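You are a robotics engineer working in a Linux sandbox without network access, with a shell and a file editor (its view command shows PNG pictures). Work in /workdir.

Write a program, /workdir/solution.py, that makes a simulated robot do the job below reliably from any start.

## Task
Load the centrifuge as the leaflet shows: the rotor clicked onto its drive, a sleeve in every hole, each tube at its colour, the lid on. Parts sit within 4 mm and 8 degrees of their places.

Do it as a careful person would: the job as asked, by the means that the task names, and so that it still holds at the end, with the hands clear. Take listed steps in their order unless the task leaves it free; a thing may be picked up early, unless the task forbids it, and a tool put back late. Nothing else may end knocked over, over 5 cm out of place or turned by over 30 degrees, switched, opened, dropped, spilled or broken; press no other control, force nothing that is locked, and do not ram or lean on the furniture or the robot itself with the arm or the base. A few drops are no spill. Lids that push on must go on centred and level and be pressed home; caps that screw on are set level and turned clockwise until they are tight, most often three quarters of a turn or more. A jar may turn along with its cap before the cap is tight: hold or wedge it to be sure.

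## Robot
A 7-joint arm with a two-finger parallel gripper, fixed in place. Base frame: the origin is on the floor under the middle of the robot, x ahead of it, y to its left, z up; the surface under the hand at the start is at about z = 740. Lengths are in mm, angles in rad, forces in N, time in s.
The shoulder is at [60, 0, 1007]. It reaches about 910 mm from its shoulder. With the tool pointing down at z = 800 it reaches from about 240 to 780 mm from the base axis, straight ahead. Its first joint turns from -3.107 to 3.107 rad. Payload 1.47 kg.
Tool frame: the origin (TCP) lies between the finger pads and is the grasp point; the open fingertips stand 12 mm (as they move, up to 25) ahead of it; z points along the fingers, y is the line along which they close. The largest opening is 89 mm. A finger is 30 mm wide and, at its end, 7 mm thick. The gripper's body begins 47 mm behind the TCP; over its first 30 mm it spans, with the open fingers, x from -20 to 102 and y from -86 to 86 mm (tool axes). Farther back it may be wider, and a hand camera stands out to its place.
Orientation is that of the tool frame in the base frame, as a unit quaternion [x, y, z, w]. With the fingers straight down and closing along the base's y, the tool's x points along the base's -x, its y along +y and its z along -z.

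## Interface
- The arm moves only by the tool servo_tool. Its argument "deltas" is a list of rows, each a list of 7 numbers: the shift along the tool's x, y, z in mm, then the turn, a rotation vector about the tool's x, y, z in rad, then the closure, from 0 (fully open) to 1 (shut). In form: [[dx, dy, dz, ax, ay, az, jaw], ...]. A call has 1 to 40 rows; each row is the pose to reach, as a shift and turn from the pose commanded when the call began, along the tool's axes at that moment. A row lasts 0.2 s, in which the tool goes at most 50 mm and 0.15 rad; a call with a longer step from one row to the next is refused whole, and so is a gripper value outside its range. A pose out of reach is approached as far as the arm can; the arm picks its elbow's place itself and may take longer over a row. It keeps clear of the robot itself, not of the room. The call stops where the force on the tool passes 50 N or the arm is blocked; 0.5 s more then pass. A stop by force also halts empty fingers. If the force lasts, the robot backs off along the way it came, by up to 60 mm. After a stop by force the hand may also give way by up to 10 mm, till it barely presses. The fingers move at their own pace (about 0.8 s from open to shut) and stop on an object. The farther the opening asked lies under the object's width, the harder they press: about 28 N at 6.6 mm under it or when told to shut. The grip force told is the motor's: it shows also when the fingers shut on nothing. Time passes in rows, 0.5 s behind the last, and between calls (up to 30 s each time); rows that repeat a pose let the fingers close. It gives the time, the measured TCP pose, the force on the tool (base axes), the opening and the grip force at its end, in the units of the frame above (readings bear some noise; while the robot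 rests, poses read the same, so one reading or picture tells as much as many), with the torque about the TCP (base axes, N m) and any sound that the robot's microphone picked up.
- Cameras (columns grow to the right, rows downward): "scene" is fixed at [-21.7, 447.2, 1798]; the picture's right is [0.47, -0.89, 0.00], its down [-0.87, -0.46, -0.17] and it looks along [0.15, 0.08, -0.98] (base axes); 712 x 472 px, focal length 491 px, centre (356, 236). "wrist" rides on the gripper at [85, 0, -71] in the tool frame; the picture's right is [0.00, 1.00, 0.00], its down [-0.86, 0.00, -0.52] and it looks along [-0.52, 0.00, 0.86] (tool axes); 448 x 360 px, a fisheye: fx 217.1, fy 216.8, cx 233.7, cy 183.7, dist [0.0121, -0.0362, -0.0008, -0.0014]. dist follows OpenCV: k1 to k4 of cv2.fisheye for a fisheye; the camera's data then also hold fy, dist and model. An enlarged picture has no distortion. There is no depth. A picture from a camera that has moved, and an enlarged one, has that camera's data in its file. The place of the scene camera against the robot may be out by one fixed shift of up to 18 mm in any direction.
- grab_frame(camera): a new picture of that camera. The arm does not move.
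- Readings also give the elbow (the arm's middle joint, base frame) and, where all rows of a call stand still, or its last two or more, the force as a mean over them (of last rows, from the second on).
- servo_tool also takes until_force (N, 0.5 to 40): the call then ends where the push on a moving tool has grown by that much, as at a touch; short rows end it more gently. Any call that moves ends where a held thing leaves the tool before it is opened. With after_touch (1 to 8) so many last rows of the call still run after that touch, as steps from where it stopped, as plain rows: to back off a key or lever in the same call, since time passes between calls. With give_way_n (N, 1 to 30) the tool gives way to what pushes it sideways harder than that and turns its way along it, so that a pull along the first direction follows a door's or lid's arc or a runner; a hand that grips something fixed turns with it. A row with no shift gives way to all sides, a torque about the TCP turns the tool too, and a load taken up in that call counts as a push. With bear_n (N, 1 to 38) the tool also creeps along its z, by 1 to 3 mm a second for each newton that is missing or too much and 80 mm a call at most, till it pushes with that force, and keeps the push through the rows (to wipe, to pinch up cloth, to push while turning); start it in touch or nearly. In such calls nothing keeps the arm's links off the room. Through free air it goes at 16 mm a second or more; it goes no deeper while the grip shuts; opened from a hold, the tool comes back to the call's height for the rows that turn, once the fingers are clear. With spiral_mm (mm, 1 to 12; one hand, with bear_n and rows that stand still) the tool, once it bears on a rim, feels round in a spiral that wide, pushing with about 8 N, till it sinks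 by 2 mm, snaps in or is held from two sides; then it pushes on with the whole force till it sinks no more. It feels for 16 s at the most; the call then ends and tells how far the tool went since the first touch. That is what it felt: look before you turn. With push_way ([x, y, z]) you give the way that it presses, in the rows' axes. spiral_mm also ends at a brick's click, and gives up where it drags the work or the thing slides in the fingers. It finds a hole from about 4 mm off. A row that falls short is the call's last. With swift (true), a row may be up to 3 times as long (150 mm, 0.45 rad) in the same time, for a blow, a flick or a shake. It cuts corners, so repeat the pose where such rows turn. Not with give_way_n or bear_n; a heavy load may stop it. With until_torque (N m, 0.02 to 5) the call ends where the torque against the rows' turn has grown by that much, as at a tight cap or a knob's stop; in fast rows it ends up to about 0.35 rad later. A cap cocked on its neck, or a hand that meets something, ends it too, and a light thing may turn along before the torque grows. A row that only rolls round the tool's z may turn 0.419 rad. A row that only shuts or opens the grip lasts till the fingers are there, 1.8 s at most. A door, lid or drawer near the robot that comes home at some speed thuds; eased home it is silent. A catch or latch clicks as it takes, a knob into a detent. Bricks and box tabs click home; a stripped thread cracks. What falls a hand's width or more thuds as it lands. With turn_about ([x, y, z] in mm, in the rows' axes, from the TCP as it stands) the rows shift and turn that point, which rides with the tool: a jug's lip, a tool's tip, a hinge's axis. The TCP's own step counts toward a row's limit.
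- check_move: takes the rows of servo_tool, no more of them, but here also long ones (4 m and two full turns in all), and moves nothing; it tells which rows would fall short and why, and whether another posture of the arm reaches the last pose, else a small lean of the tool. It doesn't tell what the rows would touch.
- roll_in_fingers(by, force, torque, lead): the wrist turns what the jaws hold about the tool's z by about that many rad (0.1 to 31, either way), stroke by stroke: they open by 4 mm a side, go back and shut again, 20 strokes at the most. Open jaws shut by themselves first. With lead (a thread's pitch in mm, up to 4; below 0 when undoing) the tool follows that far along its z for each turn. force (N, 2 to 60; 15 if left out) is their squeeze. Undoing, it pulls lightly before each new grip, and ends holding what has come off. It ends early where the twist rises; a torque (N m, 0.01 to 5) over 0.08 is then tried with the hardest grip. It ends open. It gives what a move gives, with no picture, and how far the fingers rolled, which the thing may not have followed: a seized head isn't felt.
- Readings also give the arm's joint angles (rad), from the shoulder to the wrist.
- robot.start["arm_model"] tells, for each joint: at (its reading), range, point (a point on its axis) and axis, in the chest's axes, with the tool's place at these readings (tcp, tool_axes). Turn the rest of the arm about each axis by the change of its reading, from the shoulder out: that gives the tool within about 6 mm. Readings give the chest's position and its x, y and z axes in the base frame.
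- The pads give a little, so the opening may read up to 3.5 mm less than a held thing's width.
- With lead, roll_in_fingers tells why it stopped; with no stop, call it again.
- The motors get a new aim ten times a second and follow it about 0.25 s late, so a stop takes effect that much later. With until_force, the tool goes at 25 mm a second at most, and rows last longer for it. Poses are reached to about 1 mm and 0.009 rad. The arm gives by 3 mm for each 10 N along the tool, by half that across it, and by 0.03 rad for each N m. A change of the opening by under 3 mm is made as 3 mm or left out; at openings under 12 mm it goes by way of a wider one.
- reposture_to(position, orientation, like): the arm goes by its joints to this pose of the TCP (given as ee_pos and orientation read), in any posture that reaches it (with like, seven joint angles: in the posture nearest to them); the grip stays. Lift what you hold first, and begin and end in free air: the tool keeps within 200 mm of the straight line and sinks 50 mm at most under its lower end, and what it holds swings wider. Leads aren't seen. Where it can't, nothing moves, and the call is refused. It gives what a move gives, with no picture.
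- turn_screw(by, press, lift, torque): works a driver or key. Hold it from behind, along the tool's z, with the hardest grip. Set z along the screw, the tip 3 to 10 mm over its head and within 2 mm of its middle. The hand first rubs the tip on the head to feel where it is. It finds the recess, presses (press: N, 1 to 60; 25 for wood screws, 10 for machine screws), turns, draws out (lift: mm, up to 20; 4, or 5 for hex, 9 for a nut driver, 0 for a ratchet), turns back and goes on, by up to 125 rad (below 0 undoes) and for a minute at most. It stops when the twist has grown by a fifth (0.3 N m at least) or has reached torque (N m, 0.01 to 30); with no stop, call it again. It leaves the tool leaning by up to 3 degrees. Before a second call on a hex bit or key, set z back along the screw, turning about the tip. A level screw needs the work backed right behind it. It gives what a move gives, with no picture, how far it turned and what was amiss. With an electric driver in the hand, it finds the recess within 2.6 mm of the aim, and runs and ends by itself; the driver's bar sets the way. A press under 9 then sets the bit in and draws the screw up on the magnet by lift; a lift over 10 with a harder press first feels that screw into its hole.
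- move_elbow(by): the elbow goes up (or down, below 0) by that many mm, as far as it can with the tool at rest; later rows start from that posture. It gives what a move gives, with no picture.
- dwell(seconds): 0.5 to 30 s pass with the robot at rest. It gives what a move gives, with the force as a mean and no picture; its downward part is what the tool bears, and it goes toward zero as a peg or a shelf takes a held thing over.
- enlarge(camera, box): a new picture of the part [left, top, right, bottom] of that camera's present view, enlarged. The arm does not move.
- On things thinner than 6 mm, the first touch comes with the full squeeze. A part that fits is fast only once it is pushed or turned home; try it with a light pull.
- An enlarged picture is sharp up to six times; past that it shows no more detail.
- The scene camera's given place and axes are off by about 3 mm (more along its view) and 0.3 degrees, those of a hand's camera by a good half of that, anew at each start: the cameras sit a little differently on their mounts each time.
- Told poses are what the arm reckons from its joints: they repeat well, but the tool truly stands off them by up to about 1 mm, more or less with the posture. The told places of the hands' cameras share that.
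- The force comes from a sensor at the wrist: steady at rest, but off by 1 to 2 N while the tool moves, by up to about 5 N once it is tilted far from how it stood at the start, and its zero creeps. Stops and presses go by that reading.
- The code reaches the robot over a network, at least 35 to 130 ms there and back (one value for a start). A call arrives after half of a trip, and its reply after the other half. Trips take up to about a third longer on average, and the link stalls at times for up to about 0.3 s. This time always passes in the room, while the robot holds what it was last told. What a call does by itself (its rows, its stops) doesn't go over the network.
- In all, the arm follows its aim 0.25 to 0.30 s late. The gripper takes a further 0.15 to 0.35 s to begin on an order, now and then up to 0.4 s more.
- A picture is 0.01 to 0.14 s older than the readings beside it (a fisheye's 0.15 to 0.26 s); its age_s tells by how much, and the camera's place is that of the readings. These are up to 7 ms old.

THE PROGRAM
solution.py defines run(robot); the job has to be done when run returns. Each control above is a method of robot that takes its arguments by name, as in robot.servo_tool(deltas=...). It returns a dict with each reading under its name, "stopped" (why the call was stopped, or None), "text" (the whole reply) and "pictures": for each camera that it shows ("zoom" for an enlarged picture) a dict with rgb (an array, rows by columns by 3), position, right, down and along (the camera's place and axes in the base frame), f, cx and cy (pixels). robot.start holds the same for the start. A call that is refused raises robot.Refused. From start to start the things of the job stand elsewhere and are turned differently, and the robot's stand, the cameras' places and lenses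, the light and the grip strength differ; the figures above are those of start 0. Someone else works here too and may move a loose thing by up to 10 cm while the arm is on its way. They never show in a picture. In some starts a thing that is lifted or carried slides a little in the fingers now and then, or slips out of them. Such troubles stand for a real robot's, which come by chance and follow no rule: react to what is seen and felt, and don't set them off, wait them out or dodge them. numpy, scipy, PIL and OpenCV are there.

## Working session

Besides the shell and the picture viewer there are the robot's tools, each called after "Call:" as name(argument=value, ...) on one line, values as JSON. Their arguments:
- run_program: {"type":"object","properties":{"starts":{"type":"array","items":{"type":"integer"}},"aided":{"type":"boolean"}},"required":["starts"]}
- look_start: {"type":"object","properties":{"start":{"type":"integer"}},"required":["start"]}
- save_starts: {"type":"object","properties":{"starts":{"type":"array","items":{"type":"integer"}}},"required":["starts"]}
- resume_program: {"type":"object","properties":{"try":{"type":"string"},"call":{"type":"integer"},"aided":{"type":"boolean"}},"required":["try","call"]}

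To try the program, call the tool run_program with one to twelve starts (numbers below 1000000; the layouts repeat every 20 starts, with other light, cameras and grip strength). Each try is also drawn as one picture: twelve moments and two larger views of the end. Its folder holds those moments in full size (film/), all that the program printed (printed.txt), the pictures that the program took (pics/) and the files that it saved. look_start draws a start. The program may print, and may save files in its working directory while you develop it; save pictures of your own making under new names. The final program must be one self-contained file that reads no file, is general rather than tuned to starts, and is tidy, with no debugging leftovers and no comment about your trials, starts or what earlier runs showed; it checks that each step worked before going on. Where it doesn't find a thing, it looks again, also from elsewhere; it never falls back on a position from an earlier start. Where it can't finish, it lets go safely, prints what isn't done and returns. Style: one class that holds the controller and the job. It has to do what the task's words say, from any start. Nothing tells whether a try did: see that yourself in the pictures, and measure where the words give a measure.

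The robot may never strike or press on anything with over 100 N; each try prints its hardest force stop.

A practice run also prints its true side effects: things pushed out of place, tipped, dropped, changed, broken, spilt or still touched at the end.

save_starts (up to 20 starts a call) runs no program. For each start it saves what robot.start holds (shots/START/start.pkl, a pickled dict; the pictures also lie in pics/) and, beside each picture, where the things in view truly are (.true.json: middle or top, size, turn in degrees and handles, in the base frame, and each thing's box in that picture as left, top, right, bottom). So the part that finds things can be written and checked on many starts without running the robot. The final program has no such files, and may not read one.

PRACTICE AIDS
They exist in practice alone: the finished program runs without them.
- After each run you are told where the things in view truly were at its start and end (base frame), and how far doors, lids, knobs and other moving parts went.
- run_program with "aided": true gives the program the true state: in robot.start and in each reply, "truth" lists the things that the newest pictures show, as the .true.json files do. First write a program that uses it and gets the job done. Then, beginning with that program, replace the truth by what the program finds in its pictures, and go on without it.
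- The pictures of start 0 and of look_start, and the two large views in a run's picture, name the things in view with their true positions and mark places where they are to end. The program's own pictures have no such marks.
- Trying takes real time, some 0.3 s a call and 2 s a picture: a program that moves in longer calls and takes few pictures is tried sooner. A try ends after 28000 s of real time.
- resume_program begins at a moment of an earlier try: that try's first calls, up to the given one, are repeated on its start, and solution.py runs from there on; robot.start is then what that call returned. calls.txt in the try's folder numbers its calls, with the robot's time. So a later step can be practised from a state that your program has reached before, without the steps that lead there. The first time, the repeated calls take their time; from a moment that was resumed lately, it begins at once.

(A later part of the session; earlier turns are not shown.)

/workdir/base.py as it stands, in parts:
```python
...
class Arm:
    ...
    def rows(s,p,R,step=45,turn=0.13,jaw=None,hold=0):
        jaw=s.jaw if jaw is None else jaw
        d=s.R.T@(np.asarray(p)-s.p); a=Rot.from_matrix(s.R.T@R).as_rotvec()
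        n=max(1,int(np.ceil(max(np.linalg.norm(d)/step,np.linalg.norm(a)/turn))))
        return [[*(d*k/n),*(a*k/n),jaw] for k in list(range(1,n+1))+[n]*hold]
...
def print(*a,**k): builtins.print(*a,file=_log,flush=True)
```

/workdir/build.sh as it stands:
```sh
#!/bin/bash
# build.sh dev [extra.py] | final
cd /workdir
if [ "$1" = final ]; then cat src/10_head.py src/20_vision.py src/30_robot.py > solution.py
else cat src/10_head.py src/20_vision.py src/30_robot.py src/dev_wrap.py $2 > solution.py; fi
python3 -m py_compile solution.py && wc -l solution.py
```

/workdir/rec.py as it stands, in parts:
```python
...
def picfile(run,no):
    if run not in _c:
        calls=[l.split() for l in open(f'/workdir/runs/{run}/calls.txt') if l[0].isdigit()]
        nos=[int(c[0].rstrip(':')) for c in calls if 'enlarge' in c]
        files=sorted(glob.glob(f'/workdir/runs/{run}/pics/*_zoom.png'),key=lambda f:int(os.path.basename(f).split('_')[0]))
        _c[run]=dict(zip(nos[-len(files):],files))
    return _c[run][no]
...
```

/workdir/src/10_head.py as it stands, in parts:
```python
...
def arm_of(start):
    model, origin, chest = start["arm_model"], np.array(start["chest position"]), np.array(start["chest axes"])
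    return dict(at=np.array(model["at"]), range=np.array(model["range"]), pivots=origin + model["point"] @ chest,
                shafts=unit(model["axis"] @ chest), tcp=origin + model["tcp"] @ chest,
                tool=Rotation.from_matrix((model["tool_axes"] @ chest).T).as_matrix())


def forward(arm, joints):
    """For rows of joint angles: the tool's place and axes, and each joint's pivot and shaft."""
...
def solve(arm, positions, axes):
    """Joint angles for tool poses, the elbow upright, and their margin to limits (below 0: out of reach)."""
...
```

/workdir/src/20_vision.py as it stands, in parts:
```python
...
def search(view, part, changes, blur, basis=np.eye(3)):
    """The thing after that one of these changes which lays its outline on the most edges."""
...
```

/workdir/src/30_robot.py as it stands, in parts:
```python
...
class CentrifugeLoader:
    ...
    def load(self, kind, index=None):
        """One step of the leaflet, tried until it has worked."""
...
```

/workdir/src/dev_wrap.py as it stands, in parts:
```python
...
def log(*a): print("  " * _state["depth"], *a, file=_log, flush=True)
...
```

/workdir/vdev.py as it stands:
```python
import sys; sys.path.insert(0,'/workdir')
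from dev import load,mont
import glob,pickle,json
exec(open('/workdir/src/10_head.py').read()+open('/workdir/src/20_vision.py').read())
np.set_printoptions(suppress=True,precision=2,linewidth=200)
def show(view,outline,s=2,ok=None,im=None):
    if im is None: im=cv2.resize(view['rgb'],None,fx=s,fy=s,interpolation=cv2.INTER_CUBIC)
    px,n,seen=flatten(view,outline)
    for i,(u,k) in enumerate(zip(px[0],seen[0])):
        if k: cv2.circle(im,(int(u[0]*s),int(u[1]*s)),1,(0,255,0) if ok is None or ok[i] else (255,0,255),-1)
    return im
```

View /workdir/runs/014_start3/film.png

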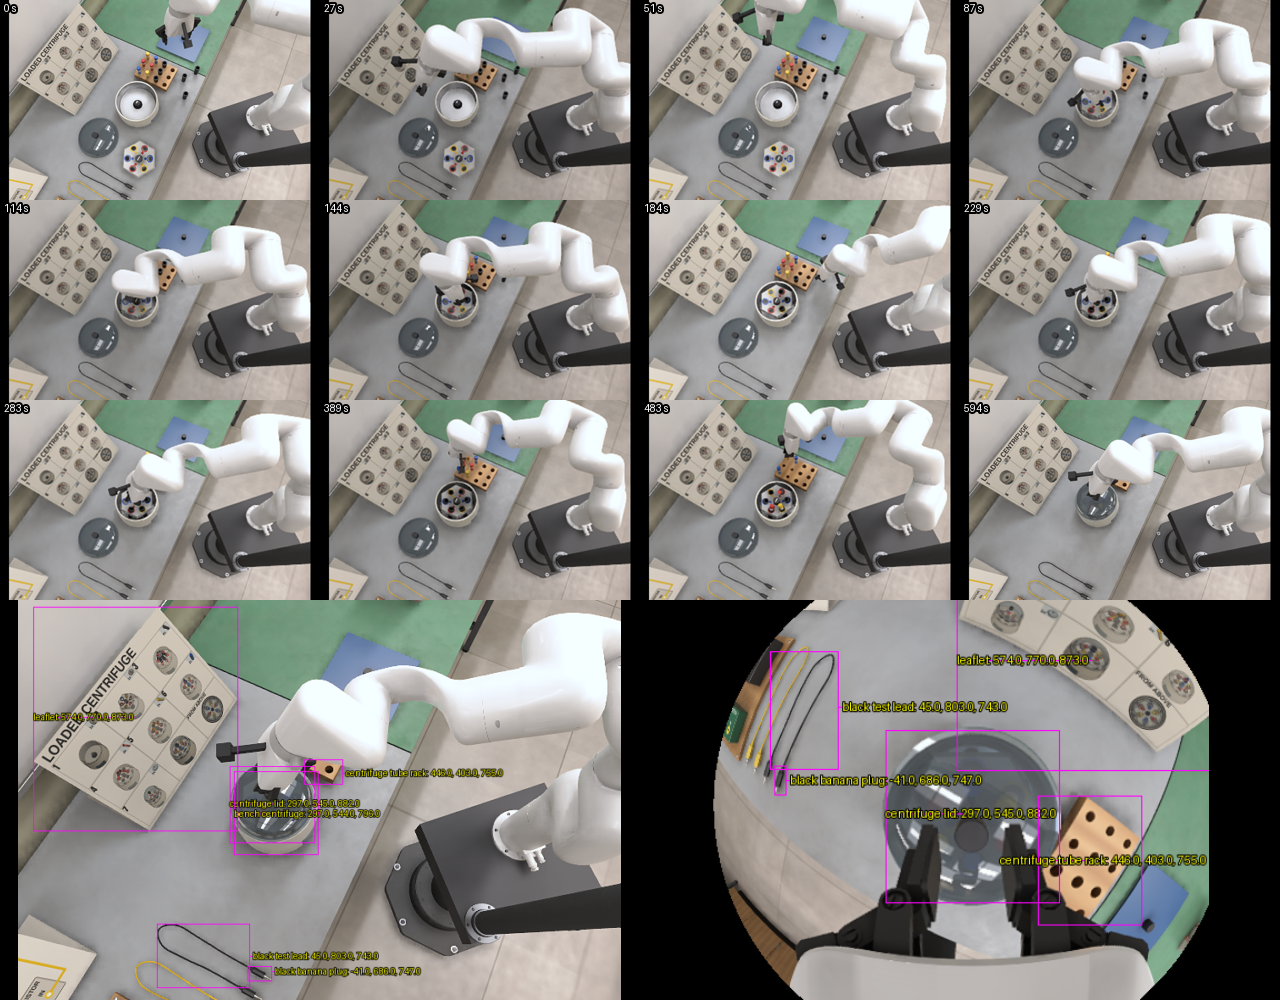

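```bash
cd /workdir; mkdir -p keep; ./build.sh final; cp solution.py keep/v1.py; sed -n 66,112p runs/014_start12/log.txt | cut -c1-200; echo; sed -n 355,376p runs/014_start2/log.txt | cut -c1-330;  sed -n 402,412p runs/014_start1/log.txt | cut -c1-330
```

```text
1094 solution.py
     #35 servo t=59.9 p=[716.0, 125.4, 1090.9] F=[0.0, 0.2, -0.1] w=44.5   
     #36 repos t=61.7 p=[478.6, 487.1, 912.2] F=[0.0, -0.3, -0.1] w=44.5    q[  87   65   -1  129    0  120 -114] dq0.01
     #37 servo t=63.0 p=[479.5, 486.1, 829.5] F=[0.1, 0.0, -0.4] w=44.5   
     look_closely(<rotor [479.5 486.2 781.2] ax[   0    0 -100] yaw25.0 s=0.99>)
       fit(pic39, <rotor [479.5 485.2 781.2] ax[   0    0 -100] yaw25.0 s=0.99>) -> <rotor [479.9 485.5 781.7] ax[   0    0 -100] yaw25.0 s=0.98> [0.0s]
      -> <rotor [479.9 485.5 781.7] ax[   0    0 -100] yaw-95.0 s=0.98>
     #40 servo t=66.7 p=[479.8, 485.6, 790.0] F=[-0.1, 0.0, 0.0] w=44.5 {'until_force': 5.0}  
     #41 servo t=68.6 p=[479.6, 485.6, 790.1] F=[-0.4, 0.1, 0.0] w=29.6   
     #42 servo t=70.0 p=[479.7, 484.9, 825.0] F=[-0.4, -0.1, -2.2] w=29.6   
     #43 servo t=71.3 p=[479.7, 485.1, 944.2] F=[-0.2, -0.3, -0.7] w=29.3   
   put_in_rotor()
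     plan_placing(<rotor [-0.2  0.   8.4] ax[  0   0 100] yaw-150.2>, <rotor [595.7 275.  857. ] ax[   0    0 -100] yaw90.0>) -> (24.85, [595.6 275.2 865.4], z[   0    0 -100]x120) [0.0s]
     #44 repos t=72.0 p=[479.7, 485.2, 944.7] F=[0.0, 0.1, 0.1] w=0.0  the held thing left the tool; the commanded pose is now the measured o heard: thud  q[  84   63    3  122   -2  129 -113] dq0.48
     !!!!!! TROUBLE it left the fingers
   pick_up(rotor, <rotor [595.7 275.  857. ] ax[   0    0 -100] yaw90.0>)
     survey(0.00)
       look_over([800.4 380.  852. ])
         #45 repos t=73.4 p=[705.9, 308.4, 1077.2] F=[0.2, 0.3, 0.5] w=0.0    q[  44   57    0  108    2  109 -161] dq0.00
         find_standing(pic47, (sleeve, red, yellow, blue)) -> (<yellow [641.  128.4 826. ] ax[   0    0 -100] s=0.94>) [0.3s]
         find_round(pic47, lid) -> <lid [694.5 490.  812.3] ax[   0    0 -100] s=0.88> [0.1s]
         find_round(pic47, rotor) -> None [0.8s]
       look_over([607.1 504.7 852. ])
         #48 repos t=77.6 p=[567.7, 445.2, 1092.0] F=[-0.2, 0.1, 0.3] w=0.0    q[  71   65    2   83   -1  147 -108] dq0.02
         find_standing(pic50, (sleeve, red, yellow, blue)) -> (<yellow [466.2 509.7 826. ] ax[   0    0 -100] s=0.69>) [0.3s]
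         find_round(pic50, lid) -> <lid [694.7 490.  811.4] ax[   0    0 -100] s=1.00> [0.1s]
         find_round(pic50, rotor) -> <rotor [480.5 485.5 781.1] ax[   0    0 -100] yaw22.0 s=0.94> [0.9s]
       look_over([402.5 399.7 852. ])
         #51 repos t=82.1 p=[409.1, 380.5, 1100.2] F=[-0.1, 0.0, 0.3] w=0.0    q[  75   14    8  149   -1  151 -108] dq0.08
         find_standing(pic53, (sleeve, red, yellow, blue)) -> (<sleeve [453.4 217.7 804.1] ax[   0    0 -100] s=0.92>, <blue [437.1 472.3 826. ] ax[   0    0 -100] s=0.64>) [0.3s]
         find_round(pic53, lid) -> None [0.1s]
         find_round(pic53, rotor) -> <rotor [480.9 485.6 780.9] ax[   0    0 -100] yaw22.0 s=0.95> [0.9s]
       look_over([391.1 170.  852. ])
         #54 repos t=87.0 p=[400.4, 153.0, 1100.3] F=[0.1, 0.1, -0.2] w=0.0    q[  42  -35    0  201    0  148 -162] dq0.01
         find_standing(pic56, (sleeve, red, yellow, blue)) -> (<red [643.2  81.6 826. ] ax[   0    0 -100] s=0.97>, <blue [645.5  35.8 825.9] ax[   0    0 -100] s=0.93>, <yellow [641.1 127.3 826. ] ax
         find_round(pic56, lid) -> None [0.1s]
         find_round(pic56, rotor) -> None [0.9s]
       look_over([584.4  45.3 852. ])
         #57 repos t=92.0 p=[595.2, 29.9, 1100.2] F=[-0.2, -0.4, -0.2] w=0.0    q[   6   22    0  138    0  154 -212] dq0.00
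         find_standing(pic59, (sleeve, red, yellow, blue)) -> (<blue [689.1 130.  826. ] ax[   0    0 -100] s=0.95>, <sleeve [597.6  33.3 804.1] ax[   0    0 -100] s=0.94>, <red [691.2  84.1 826. ] ax
         find_round(pic59, lid) -> None [0.1s]
         find_round(pic59, rotor) -> None [0.9s]
       look_over([789.  150.3 852. ])
         #60 repos t=97.5 p=[724.2, 119.7, 1092.3] F=[-0.4, -0.2, 0.0] w=0.0    q[  17   64    1   83    0  146 -108] dq0.01
         find_standing(pic62, (sleeve, red, yellow, blue)) -> (<yellow [693.5  38.6 826. ] ax[   0    0 -100] s=0.96>, <blue [645.4  36.1 826. ] ax[   0    0 -100] s=0.96>, <blue [688.5 129.8 825.9] a
         find_round(pic62, lid) -> None [0.1s]
         find_round(pic62, rotor) -> None [0.9s]
     LOOSE 16 camera_error [-1.9 -0.9  2.5] bowl <bowl [595.7 275.  852. ] ax[   0    0 -100]>

     #216 servo t=321.5 p=[552.7, 522.6, 836.8] F=[0.9, -0.8, 0.9] w=18.1   
     #217 servo t=322.7 p=[552.1, 522.6, 871.7] F=[0.9, -0.4, 0.0] w=18.1   
     #218 servo t=324.3 p=[552.9, 522.4, 1011.2] F=[0.8, -0.7, 0.9] w=18.1   
   put_in_rod(3)
     plan_placing(<red [ 3.9 -0.   9.4] ax[42  0 91]>, <red [306.3 605.7 879.3] ax[-30  30 -91]>) -> (7.66, [310.1 601.9 891.8], z[   0    0 -100]x135) [0.0s]
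     reposture_to REFUSED it found no way there; nothing moved {'position': array([ 333.,  579., 1011.]), 'like': array([ 113.,   64.,    0.,  102.,   -0.,  148., -122.]), 'orientation': array([38., 92., -0.,  0.])}
     !!!!!! TROUBLE the arm would not go there (it found no way there; nothing moved)
   put_in_rod(3)
     plan_placing(<red [ 3.9 -0.   9.4] ax[42  0 91]>, <red [306.3 605.7 879.3] ax[-30  30 -91]>) -> (7.54, [309.9 601.7 891.8], z[ 12  18 -98]x162) [0.0s]
     reposture_to REFUSED it found no way there; nothing moved {'position': array([ 333.,  578., 1011.]), 'like': array([ 114.,   40.,    0.,  146.,   -3.,  107., -168.]), 'orientation': array([15., 98., 10.,  4.])}
     !!!!!! TROUBLE the arm would not go there (it found no way there; nothing moved)
   put_in_rod(3)
     plan_placing(<red [ 3.9 -0.   9.4] ax[42  0 91]>, <red [306.3 605.7 879.3] ax[-30  30 -91]>) -> (6.90, [309.9 601.5 891.7], z[ 13  39 -91]x-172) [0.0s]
     reposture_to REFUSED it found no way there; nothing moved {'position': array([ 333.,  578., 1011.]), 'like': array([ 111.,   26.,    0.,  174.,    9.,   72., -226.]), 'orientation': array([-9., 97., 20.,  8.])}
     !!!!!! TROUBLE the arm would not go there (it found no way there; nothing moved)
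   put_in_rod(3)
     plan_placing(<red [ 3.9 -0.   9.4] ax[42  0 91]>, <red [306.3 605.7 879.3] ax[-30  30 -91]>) -> (6.50, [310.1 601.2 891.6], z[ -5  63 -77]x-133) [0.0s]
     #219 repos t=326.8 p=[333.8, 577.5, 1011.5] F=[1.7, -0.5, 0.7] w=18.1    q[103  21   3 188  70  57 275] dq0.03
     #220 servo t=327.8 p=[333.4, 577.7, 962.7] F=[1.8, -0.8, 1.1] w=18.1   
     measure_held(pic222)
       fit(pic222, <red [330.6 580.6 953.2] ax[-30  30 -91]>) -> <red [329.  580.  953.1] ax[-28  32 -90] s=0.92> [0.0s]
       fit(pic222, <red [330.6 580.6 953.2] ax[-30  30 -91]>) -> <red [329.  580.  953.1] ax[-28  32 -90] s=0.92> [0.0s]
     #242 servo t=351.5 p=[538.7, 418.3, 870.3] F=[0.6, 0.0, -0.2] w=18.0   
     #243 servo t=353.1 p=[538.2, 417.8, 1011.3] F=[0.7, 0.1, 0.1] w=18.0   
   put_in_rod(2)
     plan_placing(<yellow [2.4 0.  8.3] ax[20  0 98]>, <yellow [262.7 536.2 879.3] ax[-41 -11 -91]>) -> (6.09, [267.7 538.2 890.2], z[-40   9 -91]x-93) [0.0s]
     reposture_to REFUSED it found no way there; nothing moved {'position': array([ 300.,  547., 1011.]), 'like': array([100.,  56.,   0., 118.,  40., 156., 258.]), 'orientation': array([-68.,  71.,  18., -12.])}
     !!!!!! TROUBLE the arm would not go there (it found no way there; nothing moved)
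   put_in_rod(2)
     plan_placing(<yellow [2.4 0.  8.3] ax[20  0 98]>, <yellow [262.7 536.2 879.3] ax[-41 -11 -91]>) -> (3.84, [268.3 537.5 890. ], z[-22 -11 -97]x180) [0.0s]
     #244 repos t=355.6 p=[301.0, 545.1, 1011.0] F=[0.4, -0.2, 0.0] w=18.0    q[ 107   68    5   94   12  173 -204] dq0.05
     #245 servo t=357.4 p=[299.8, 545.9, 960.3] F=[0.4, -0.1, -0.1] w=18.0   
     measure_held(pic247)
```

```bash
cd /workdir; sed -n 235,287p runs/014_start3/log.txt | cut -c1-200; for a in 0:186 0:264 0:510 3:612 7:108; do s=${a%:*}; n=${a#*:}; sed -n $((n-12)),${n}p runs/014_start$s/log.txt | grep -E "fit|top\(" | cut -c1-200; done
```

```text
      -> -0.74
 load(sleeve, 4)
   pick_up(sleeve, <sleeve [308.9 588.2 858.9] ax[ 11  41 -91]>)
     plan_grasp(<sleeve [384.7 205.4 804.1] ax[   0    0 -100] s=0.78>, <sleeve [308.9 588.2 858.9] ax[ 11  41 -91]>) -> (4.94, <sleeve [ 2.8  0.  11.6] ax[20  0 98]>, [385.1 205.2 816. ], z[ 17 -10 -
     #144 servo t=212.6 p=[283.5, 558.3, 915.7] F=[0.4, -0.3, -0.2] w=39.4   
     #145 repos t=214.5 p=[385.7, 204.6, 919.2] F=[-0.6, 0.3, 0.3] w=39.4    q[  66  -28   -1  250  -25   86 -181] dq0.01
     #146 servo t=215.6 p=[385.5, 205.8, 857.0] F=[-0.5, 0.3, -0.1] w=39.4   
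     look_closely(<sleeve [384.7 205.4 804.1] ax[   0    0 -100] s=0.78>)
       fit(pic148, <sleeve [382.7 205.4 804.1] ax[   0    0 -100] s=0.78>) -> <sleeve [384.6 203.9 800.5] ax[   0    0 -100] s=0.70> [0.0s]
       has_its_top(pic148, <sleeve [384.6 203.9 800.5] ax[   0    0 -100] s=0.70>) -> True [0.0s]
      -> <sleeve [384.6 203.9 800.5] ax[   0    0 -100] s=0.70>
     #149 servo t=217.7 p=[385.0, 203.7, 840.6] F=[-0.7, -0.2, 0.0] w=39.4   
     #150 servo t=219.5 p=[384.7, 204.4, 812.6] F=[-0.7, -0.1, 0.3] w=39.4 {'until_force': 5.0}  
     #151 servo t=221.4 p=[384.7, 204.4, 812.8] F=[-0.6, -0.1, 0.5] w=25.8   
     #152 servo t=222.7 p=[384.1, 204.1, 847.9] F=[-0.7, 0.1, -0.2] w=25.8   
     #153 servo t=224.2 p=[384.1, 203.5, 971.2] F=[-0.9, 0.2, 0.1] w=25.8   
   put_in_rod(4)
     plan_placing(<sleeve [ 2.3 -0.  12.1] ax[20  0 98]>, <sleeve [308.9 588.2 858.9] ax[ 11  41 -91]>) -> (4.94, [306.8 580.4 876.6], z[ 11  22 -97]x90) [0.0s]
     #154 repos t=227.6 p=[300.1, 553.9, 971.1] F=[-0.5, 0.1, 0.1] w=25.8    q[109  27   8 176  -5  86 -37] dq0.08
     #155 servo t=229.3 p=[299.9, 554.4, 935.9] F=[-0.2, -0.2, -0.1] w=25.8   
     measure_held(pic157)
       fit(pic157, <sleeve [301.3 559.2 924.7] ax[ 11  41 -91]>) -> <sleeve [302.  558.3 922.7] ax[ 11  40 -91] s=0.83> [0.0s]
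       fit(pic157, <sleeve [301.3 559.2 924.7] ax[ 11  41 -91]>) -> <sleeve [302.  558.3 922.6] ax[ 11  40 -91] s=0.82> [0.0s]
      -> True
     fit(pic157, <rotor [297.5 544.7 857. ] ax[   0    0 -100] yaw-44.7>) -> <rotor [297.4 544.5 857. ] ax[   0    0 -100] yaw-44.7 s=0.96> [0.0s]
     #158 servo t=231.6 p=[298.9, 554.6, 938.1] F=[-0.1, -0.2, 0.0] w=25.8   
     #159 servo t=233.7 p=[302.4, 565.8, 915.4] F=[-0.3, -0.7, 0.3] w=25.8 {'until_force': 6.0} stopped in row 7: the force on the tool changed by as much as was aske 
     #160 servo t=234.6 p=[297.9, 552.7, 935.7] F=[-0.4, -0.5, 0.2] w=25.8   
     plan_placing(<sleeve [ 1.   0.6 13.9] ax[19  0 98]>, <sleeve [308.9 588.2 858.9] ax[ 11  41 -91]>) -> (4.86, [306.1 581.7 877.1], z[ 11  23 -97]x90) [0.0s]
     #161 servo t=235.5 p=[298.2, 553.4, 968.6] F=[-0.7, 0.2, -0.6] w=25.8   
     #162 repos t=236.5 p=[299.1, 555.5, 971.9] F=[-0.4, -0.3, -0.2] w=25.8    q[113  27   4 177  -4  85 -37] dq0.04
     #163 servo t=237.6 p=[298.8, 554.8, 937.7] F=[-0.3, 0.0, -0.1] w=25.8   
     measure_held(pic165)
       fit(pic165, <sleeve [300.4 558.9 924.8] ax[ 11  41 -91]>) -> <sleeve [300.9 558.7 924.4] ax[ 11  41 -91] s=0.82> [0.0s]
       fit(pic165, <sleeve [300.4 558.9 924.8] ax[ 11  41 -91]>) -> <sleeve [300.9 558.7 924.3] ax[ 11  41 -91] s=0.83> [0.0s]
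      -> True
     fit(pic165, <rotor [297.5 544.7 857. ] ax[   0    0 -100] yaw-44.7>) -> <rotor [297.5 544.6 857.1] ax[   0    0 -100] yaw-44.7 s=0.93> [0.0s]
     #166 servo t=239.7 p=[298.8, 554.8, 937.9] F=[-0.4, -0.2, -0.1] w=25.8   
     #167 servo t=241.8 p=[302.3, 566.2, 915.2] F=[-0.5, -0.5, 0.4] w=25.8 {'until_force': 6.0} stopped in row 7: the force on the tool changed by as much as was aske 
     #168 servo t=242.7 p=[298.9, 553.6, 936.6] F=[0.1, -0.7, 0.0] w=25.8   
     plan_placing(<sleeve [ 0.7  0.5 14.3] ax[19  0 98]>, <sleeve [308.9 588.2 858.9] ax[ 11  41 -91]>) -> (4.85, [306.2 582.1 877.3], z[ 11  23 -97]x90) [0.0s]
     #169 servo t=243.6 p=[298.7, 553.3, 969.2] F=[-0.4, -0.3, -0.2] w=25.8   
     #170 repos t=244.5 p=[299.2, 554.6, 971.6] F=[-0.3, -0.4, -0.3] w=25.8    q[112  27   6 177  -4  85 -37] dq0.06
     #171 servo t=245.6 p=[299.4, 555.1, 938.4] F=[-0.1, -0.2, -0.2] w=25.8   
     measure_held(pic173)
       fit(pic173, <sleeve [301.1 559.1 925. ] ax[ 11  41 -91]>) -> <sleeve [301.6 559.1 924.9] ax[ 11  40 -91] s=0.80> [0.0s]
       fit(pic173, <sleeve [301.1 559.1 925. ] ax[ 11  41 -91]>) -> <sleeve [301.6 559.2 924.9] ax[ 11  40 -91] s=0.80> [0.0s]
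      -> True
     fit(pic173, <rotor [297.5 544.7 857. ] ax[   0    0 -100] yaw-44.7>) -> <rotor [297.6 544.6 856.7] ax[   0    0 -100] yaw-44.7 s=0.99> [0.0s]
     #174 servo t=247.7 p=[298.8, 554.4, 938.1] F=[-0.3, -0.1, -0.2] w=25.8   
     #175 servo t=249.8 p=[301.8, 565.3, 913.9] F=[-0.3, -0.1, -0.3] w=25.8 {'until_force': 6.0} stopped in row 7: the force on the tool changed by as much as was aske 
     #176 servo t=250.7 p=[299.1, 554.3, 936.6] F=[-0.7, 0.0, -0.3] w=25.8   
     !!!!!! TROUBLE it would not go into its hole
       fit(pic109, <sleeve [345.4 384.2 804.1] ax[   0    0 -100] s=0.86>) -> <sleeve [344.9 385.2 804.8] ax[   0    0 -100] s=0.75> [0.0s]
       has_its_top(pic109, <sleeve [344.9 385.2 804.8] ax[   0    0 -100] s=0.75>) -> False [0.0s]
       fit(pic156, <sleeve [317.2 421.8 804.4] ax[   0    0 -100] s=0.68>) -> <sleeve [316.7 421.6 805. ] ax[   0    0 -100] s=0.73> [0.0s]
       has_its_top(pic156, <sleeve [316.7 421.6 805. ] ax[   0    0 -100] s=0.73>) -> False [0.0s]
       fit(pic306, <blue [381.7 414.2 826. ] ax[   0    0 -100] s=0.86>) -> <blue [381.8 414.3 826.5] ax[   0    0 -100] s=0.97> [0.0s]
       has_its_top(pic306, <blue [381.8 414.3 826.5] ax[   0    0 -100] s=0.97>) -> False [0.0s]
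       fit(pic372, <blue [495.2 386.9 826. ] ax[   0    0 -100] s=0.88>) -> <blue [495.  387.5 826.7] ax[   0    0 -100] s=0.94> [0.0s]
       has_its_top(pic372, <blue [495.  387.5 826.7] ax[   0    0 -100] s=0.94>) -> False [0.0s]
       fit(pic62, <sleeve [449.7 422.5 804.2] ax[   0    0 -100] s=0.95>) -> <sleeve [451.  422.6 805. ] ax[   0    0 -100] s=0.66> [0.0s]
       has_its_top(pic62, <sleeve [451.  422.6 805. ] ax[   0    0 -100] s=0.66>) -> False [0.0s]
```

```bash
cd /workdir; grep -E "^ +#[0-9]+ servo.*until_force': 6" runs/014_start3/log.txt | sed -n 8,24p | cut -c1-110; python3 rec.py 014_start0 109 156 306 014_start3 372 157 173
```

```text
     #167 servo t=241.8 p=[302.3, 566.2, 915.2] F=[-0.5, -0.5, 0.4] w=25.8 {'until_force': 6.0} stopped in row
     #175 servo t=249.8 p=[301.8, 565.3, 913.9] F=[-0.3, -0.1, -0.3] w=25.8 {'until_force': 6.0} stopped in ro
     #183 servo t=257.8 p=[302.0, 565.3, 914.8] F=[-0.2, -0.3, 0.0] w=25.8 {'until_force': 6.0} stopped in row
     #191 servo t=265.7 p=[301.4, 564.5, 913.3] F=[-0.2, 0.2, -0.8] w=25.8 {'until_force': 6.0} stopped in row
     #199 servo t=273.8 p=[302.8, 564.3, 910.5] F=[-0.6, -0.3, -0.2] w=25.8 {'until_force': 6.0} stopped in ro
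     #207 servo t=282.2 p=[302.4, 564.2, 909.9] F=[-0.5, 0.1, -0.4] w=25.5 {'until_force': 6.0} stopped in row
     #215 servo t=290.2 p=[302.3, 562.9, 911.8] F=[0.0, -0.4, -0.2] w=25.5 {'until_force': 6.0} stopped in row
     #223 servo t=298.3 p=[302.8, 562.7, 908.2] F=[-0.5, 0.0, -0.3] w=25.5 {'until_force': 6.0} stopped in row
     #231 servo t=311.1 p=[305.4, 586.5, 875.1] F=[-0.2, -1.1, -0.1] w=25.5 {'until_force': 6.0}  
     #250 servo t=337.4 p=[316.9, 550.2, 911.0] F=[-2.1, -1.1, 0.6] w=25.8 {'until_force': 6.0} stopped in row
     #258 servo t=345.5 p=[317.0, 549.7, 911.1] F=[-0.5, 0.0, 0.2] w=25.8 {'until_force': 6.0} stopped in row 
     #266 servo t=353.7 p=[316.6, 549.4, 909.5] F=[-0.9, -0.1, -0.4] w=25.8 {'until_force': 6.0} stopped in ro
     #274 servo t=361.7 p=[314.4, 549.4, 908.5] F=[-0.9, 0.1, -0.2] w=25.8 {'until_force': 6.0} stopped in row
     #282 servo t=373.8 p=[336.1, 553.6, 874.9] F=[0.1, -1.6, 0.8] w=25.8 {'until_force': 6.0}  
     #301 servo t=404.7 p=[317.9, 523.3, 887.8] F=[-1.4, 0.5, 0.7] w=17.7 {'until_force': 6.0}  
     #321 servo t=434.2 p=[275.1, 565.6, 887.8] F=[0.2, 0.1, 0.3] w=18.0 {'until_force': 6.0}  
     #341 servo t=465.7 p=[266.8, 538.0, 888.5] F=[0.9, -0.2, 0.9] w=18.0 {'until_force': 6.0}  
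```

View /workdir/tmp/m0.png

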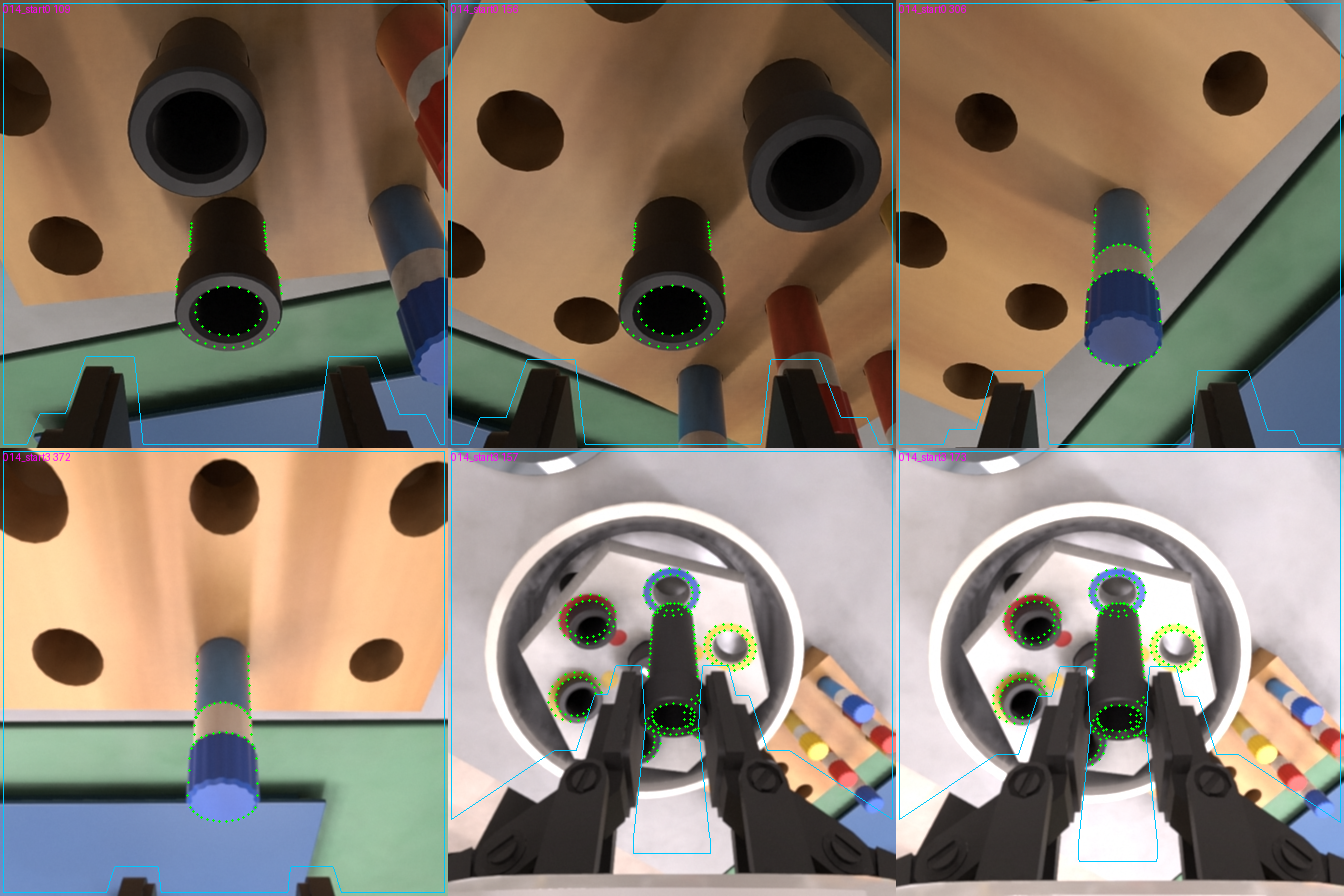

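```bash
cd /workdir; cat > tmp/w.py <<'E'
exec(open('/workdir/rec.py').read().split("if __name__")[0])
for run,nos in (('014_start0',(3,6,21,109,156,306)),('014_start3',(3,6,21,372,157)),('014_start7',(3,6,21,62))):
    for no in nos:
        rgb=load(picfile(run,no))['rgb'].astype(np.float32); high,low=rgb.max(2),rgb.min(2)
        grey=(high-low<0.22*high)&(high>70)&(high<250); print(run,no,np.median(rgb[grey],0),round(grey.mean(),2),rgb.mean().round())
st=pickle.load(open('shots/2/start.pkl','rb')); arm=arm_of(st)
import re
for s in (1,2,7,0,3,12):
    L=open(f'runs/014_start{s}/log.txt').read().split('\n'); q=None; p=None; rows=[]
    for l in L:
        m=re.search(r'p=\[(.*?)\]',l)
        m2=re.search(r"REFUSED.*'like': array\(\[(.*?)\]",l); m3=re.search(r' q\[(.*?)\]',l)
        if (m2 or m3):
            q2=np.array([float(x) for x in re.split('[ ,]+',(m2 or m3).group(1).strip())])/100
            if q is not None:
                A=forward(arm,q[None])[1]; q1=solve(arm,p[None],A)[0][0]
                P,Ax,_,_=forward(arm,q1+np.linspace(0,1,21)[:,None]*(q2-q1))
                line=P[0]+np.linspace(0,1,21)[:,None]*(P[-1]-P[0])
                rows.append((bool(m2),round(min(P[0,2],P[-1,2])-P[:,2].min()),round(np.linalg.norm(P-line,axis=1).max()),np.round(q1[3:],1).tolist(),np.round(q2[3:],1).tolist(),re.search(r'w=([\d.]+)',last).group(1)))
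            if m3: q=q2
        if m: p=np.array([float(x) for x in m.group(1).split(',')]); last=l
    for r in rows:
        if r[0] or r[1]>12 or (abs(r[3][3]-r[4][3])>3.3 and float(r[5])<31): print(s,r)
E
python3 tmp/w.py
```

```text
014_start0 3 [134. 127. 120.] 0.8 112.0
014_start0 6 [125. 120. 117.] 0.76 104.0
014_start0 21 [126. 120. 116.] 0.86 115.0
014_start0 109 [109. 137. 111.] 0.13 83.0
014_start0 156 [102. 125. 102.] 0.05 79.0
014_start0 306 [116. 136. 118.] 0.21 108.0
014_start3 3 [202. 196. 194.] 0.74 179.0
014_start3 6 [206. 196. 198.] 0.74 183.0
014_start3 21 [207. 197. 199.] 0.84 190.0
014_start3 372 [153. 188. 158.] 0.22 158.0
014_start3 157 [195. 186. 187.] 0.61 149.0
014_start7 3 [155. 162. 166.] 0.81 142.0
014_start7 6 [139. 145. 151.] 0.8 127.0
014_start7 21 [149. 155. 159.] 0.88 145.0
014_start7 62 [107. 103.  94.] 0.28 96.0
1 (False, 0, 38, [2.3, 0.2, 1.0, 2.0], [1.3, 0.2, 1.4, -2.6], '25.6')
1 (True, 10, 15, [1.1, -0.2, 1.5, -1.5], [1.2, 0.4, 1.6, 2.6], '18.0')
2 (False, 0, 47, [2.3, 0.2, 0.9, 2.1], [0.9, 0.1, 1.6, -2.6], '25.9')
2 (True, 4, 15, [0.9, 0.4, 1.3, 1.9], [1.0, -0.0, 1.5, -1.2], '18.1')
2 (True, 0, 14, [0.9, 0.4, 1.3, 1.9], [1.5, -0.0, 1.1, -1.7], '18.1')
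2 (True, 0, 21, [0.9, 0.4, 1.3, 1.9], [1.7, 0.1, 0.7, -2.3], '18.1')
2 (True, 3, 13, [0.9, 0.4, 1.3, 2.0], [1.0, -0.0, 1.5, -0.2], '17.8')
2 (False, 15, 37, [1.5, 0.6, 1.0, 0.6], [1.0, -0.3, 0.6, 0.5], '39.6')
7 (False, 0, 6, [1.6, 0.2, 1.1, 1.7], [1.4, 0.2, 1.4, -2.7], '25.6')
7 (True, 8, 15, [0.8, -0.2, 1.6, -1.6], [1.2, 0.4, 1.6, 2.5], '17.9')
7 (True, 23, 37, [1.6, 0.2, 0.8, 2.8], [1.1, -0.4, 1.7, -2.0], '17.9')
7 (True, 12, 27, [1.6, 0.2, 0.8, 2.8], [1.4, -0.3, 1.4, -2.5], '17.9')
0 (False, 0, 21, [2.0, 0.2, 1.1, 1.5], [1.4, 0.2, 1.4, -2.4], '25.7')
0 (False, 10, 14, [1.5, -0.2, 1.4, -1.3], [1.3, 0.4, 1.4, 2.7], '18.1')
0 (False, 14, 31, [1.5, -0.4, 1.3, 0.1], [2.0, 0.2, 0.5, -0.5], '31.6')
3 (False, 0, 12, [1.8, 0.2, 1.2, 1.4], [1.3, 0.2, 1.4, -2.6], '25.8')
3 (False, 1, 11, [1.4, -0.2, 1.2, -2.0], [1.3, -0.2, 1.5, 2.0], '17.7')
12 (False, 0, 31, [2.3, 0.2, 0.9, 2.3], [1.2, 0.2, 1.5, -2.2], '25.8')
12 (False, 4, 17, [1.6, 0.2, 1.1, 2.3], [1.9, -0.3, 0.8, -1.1], '17.9')
```

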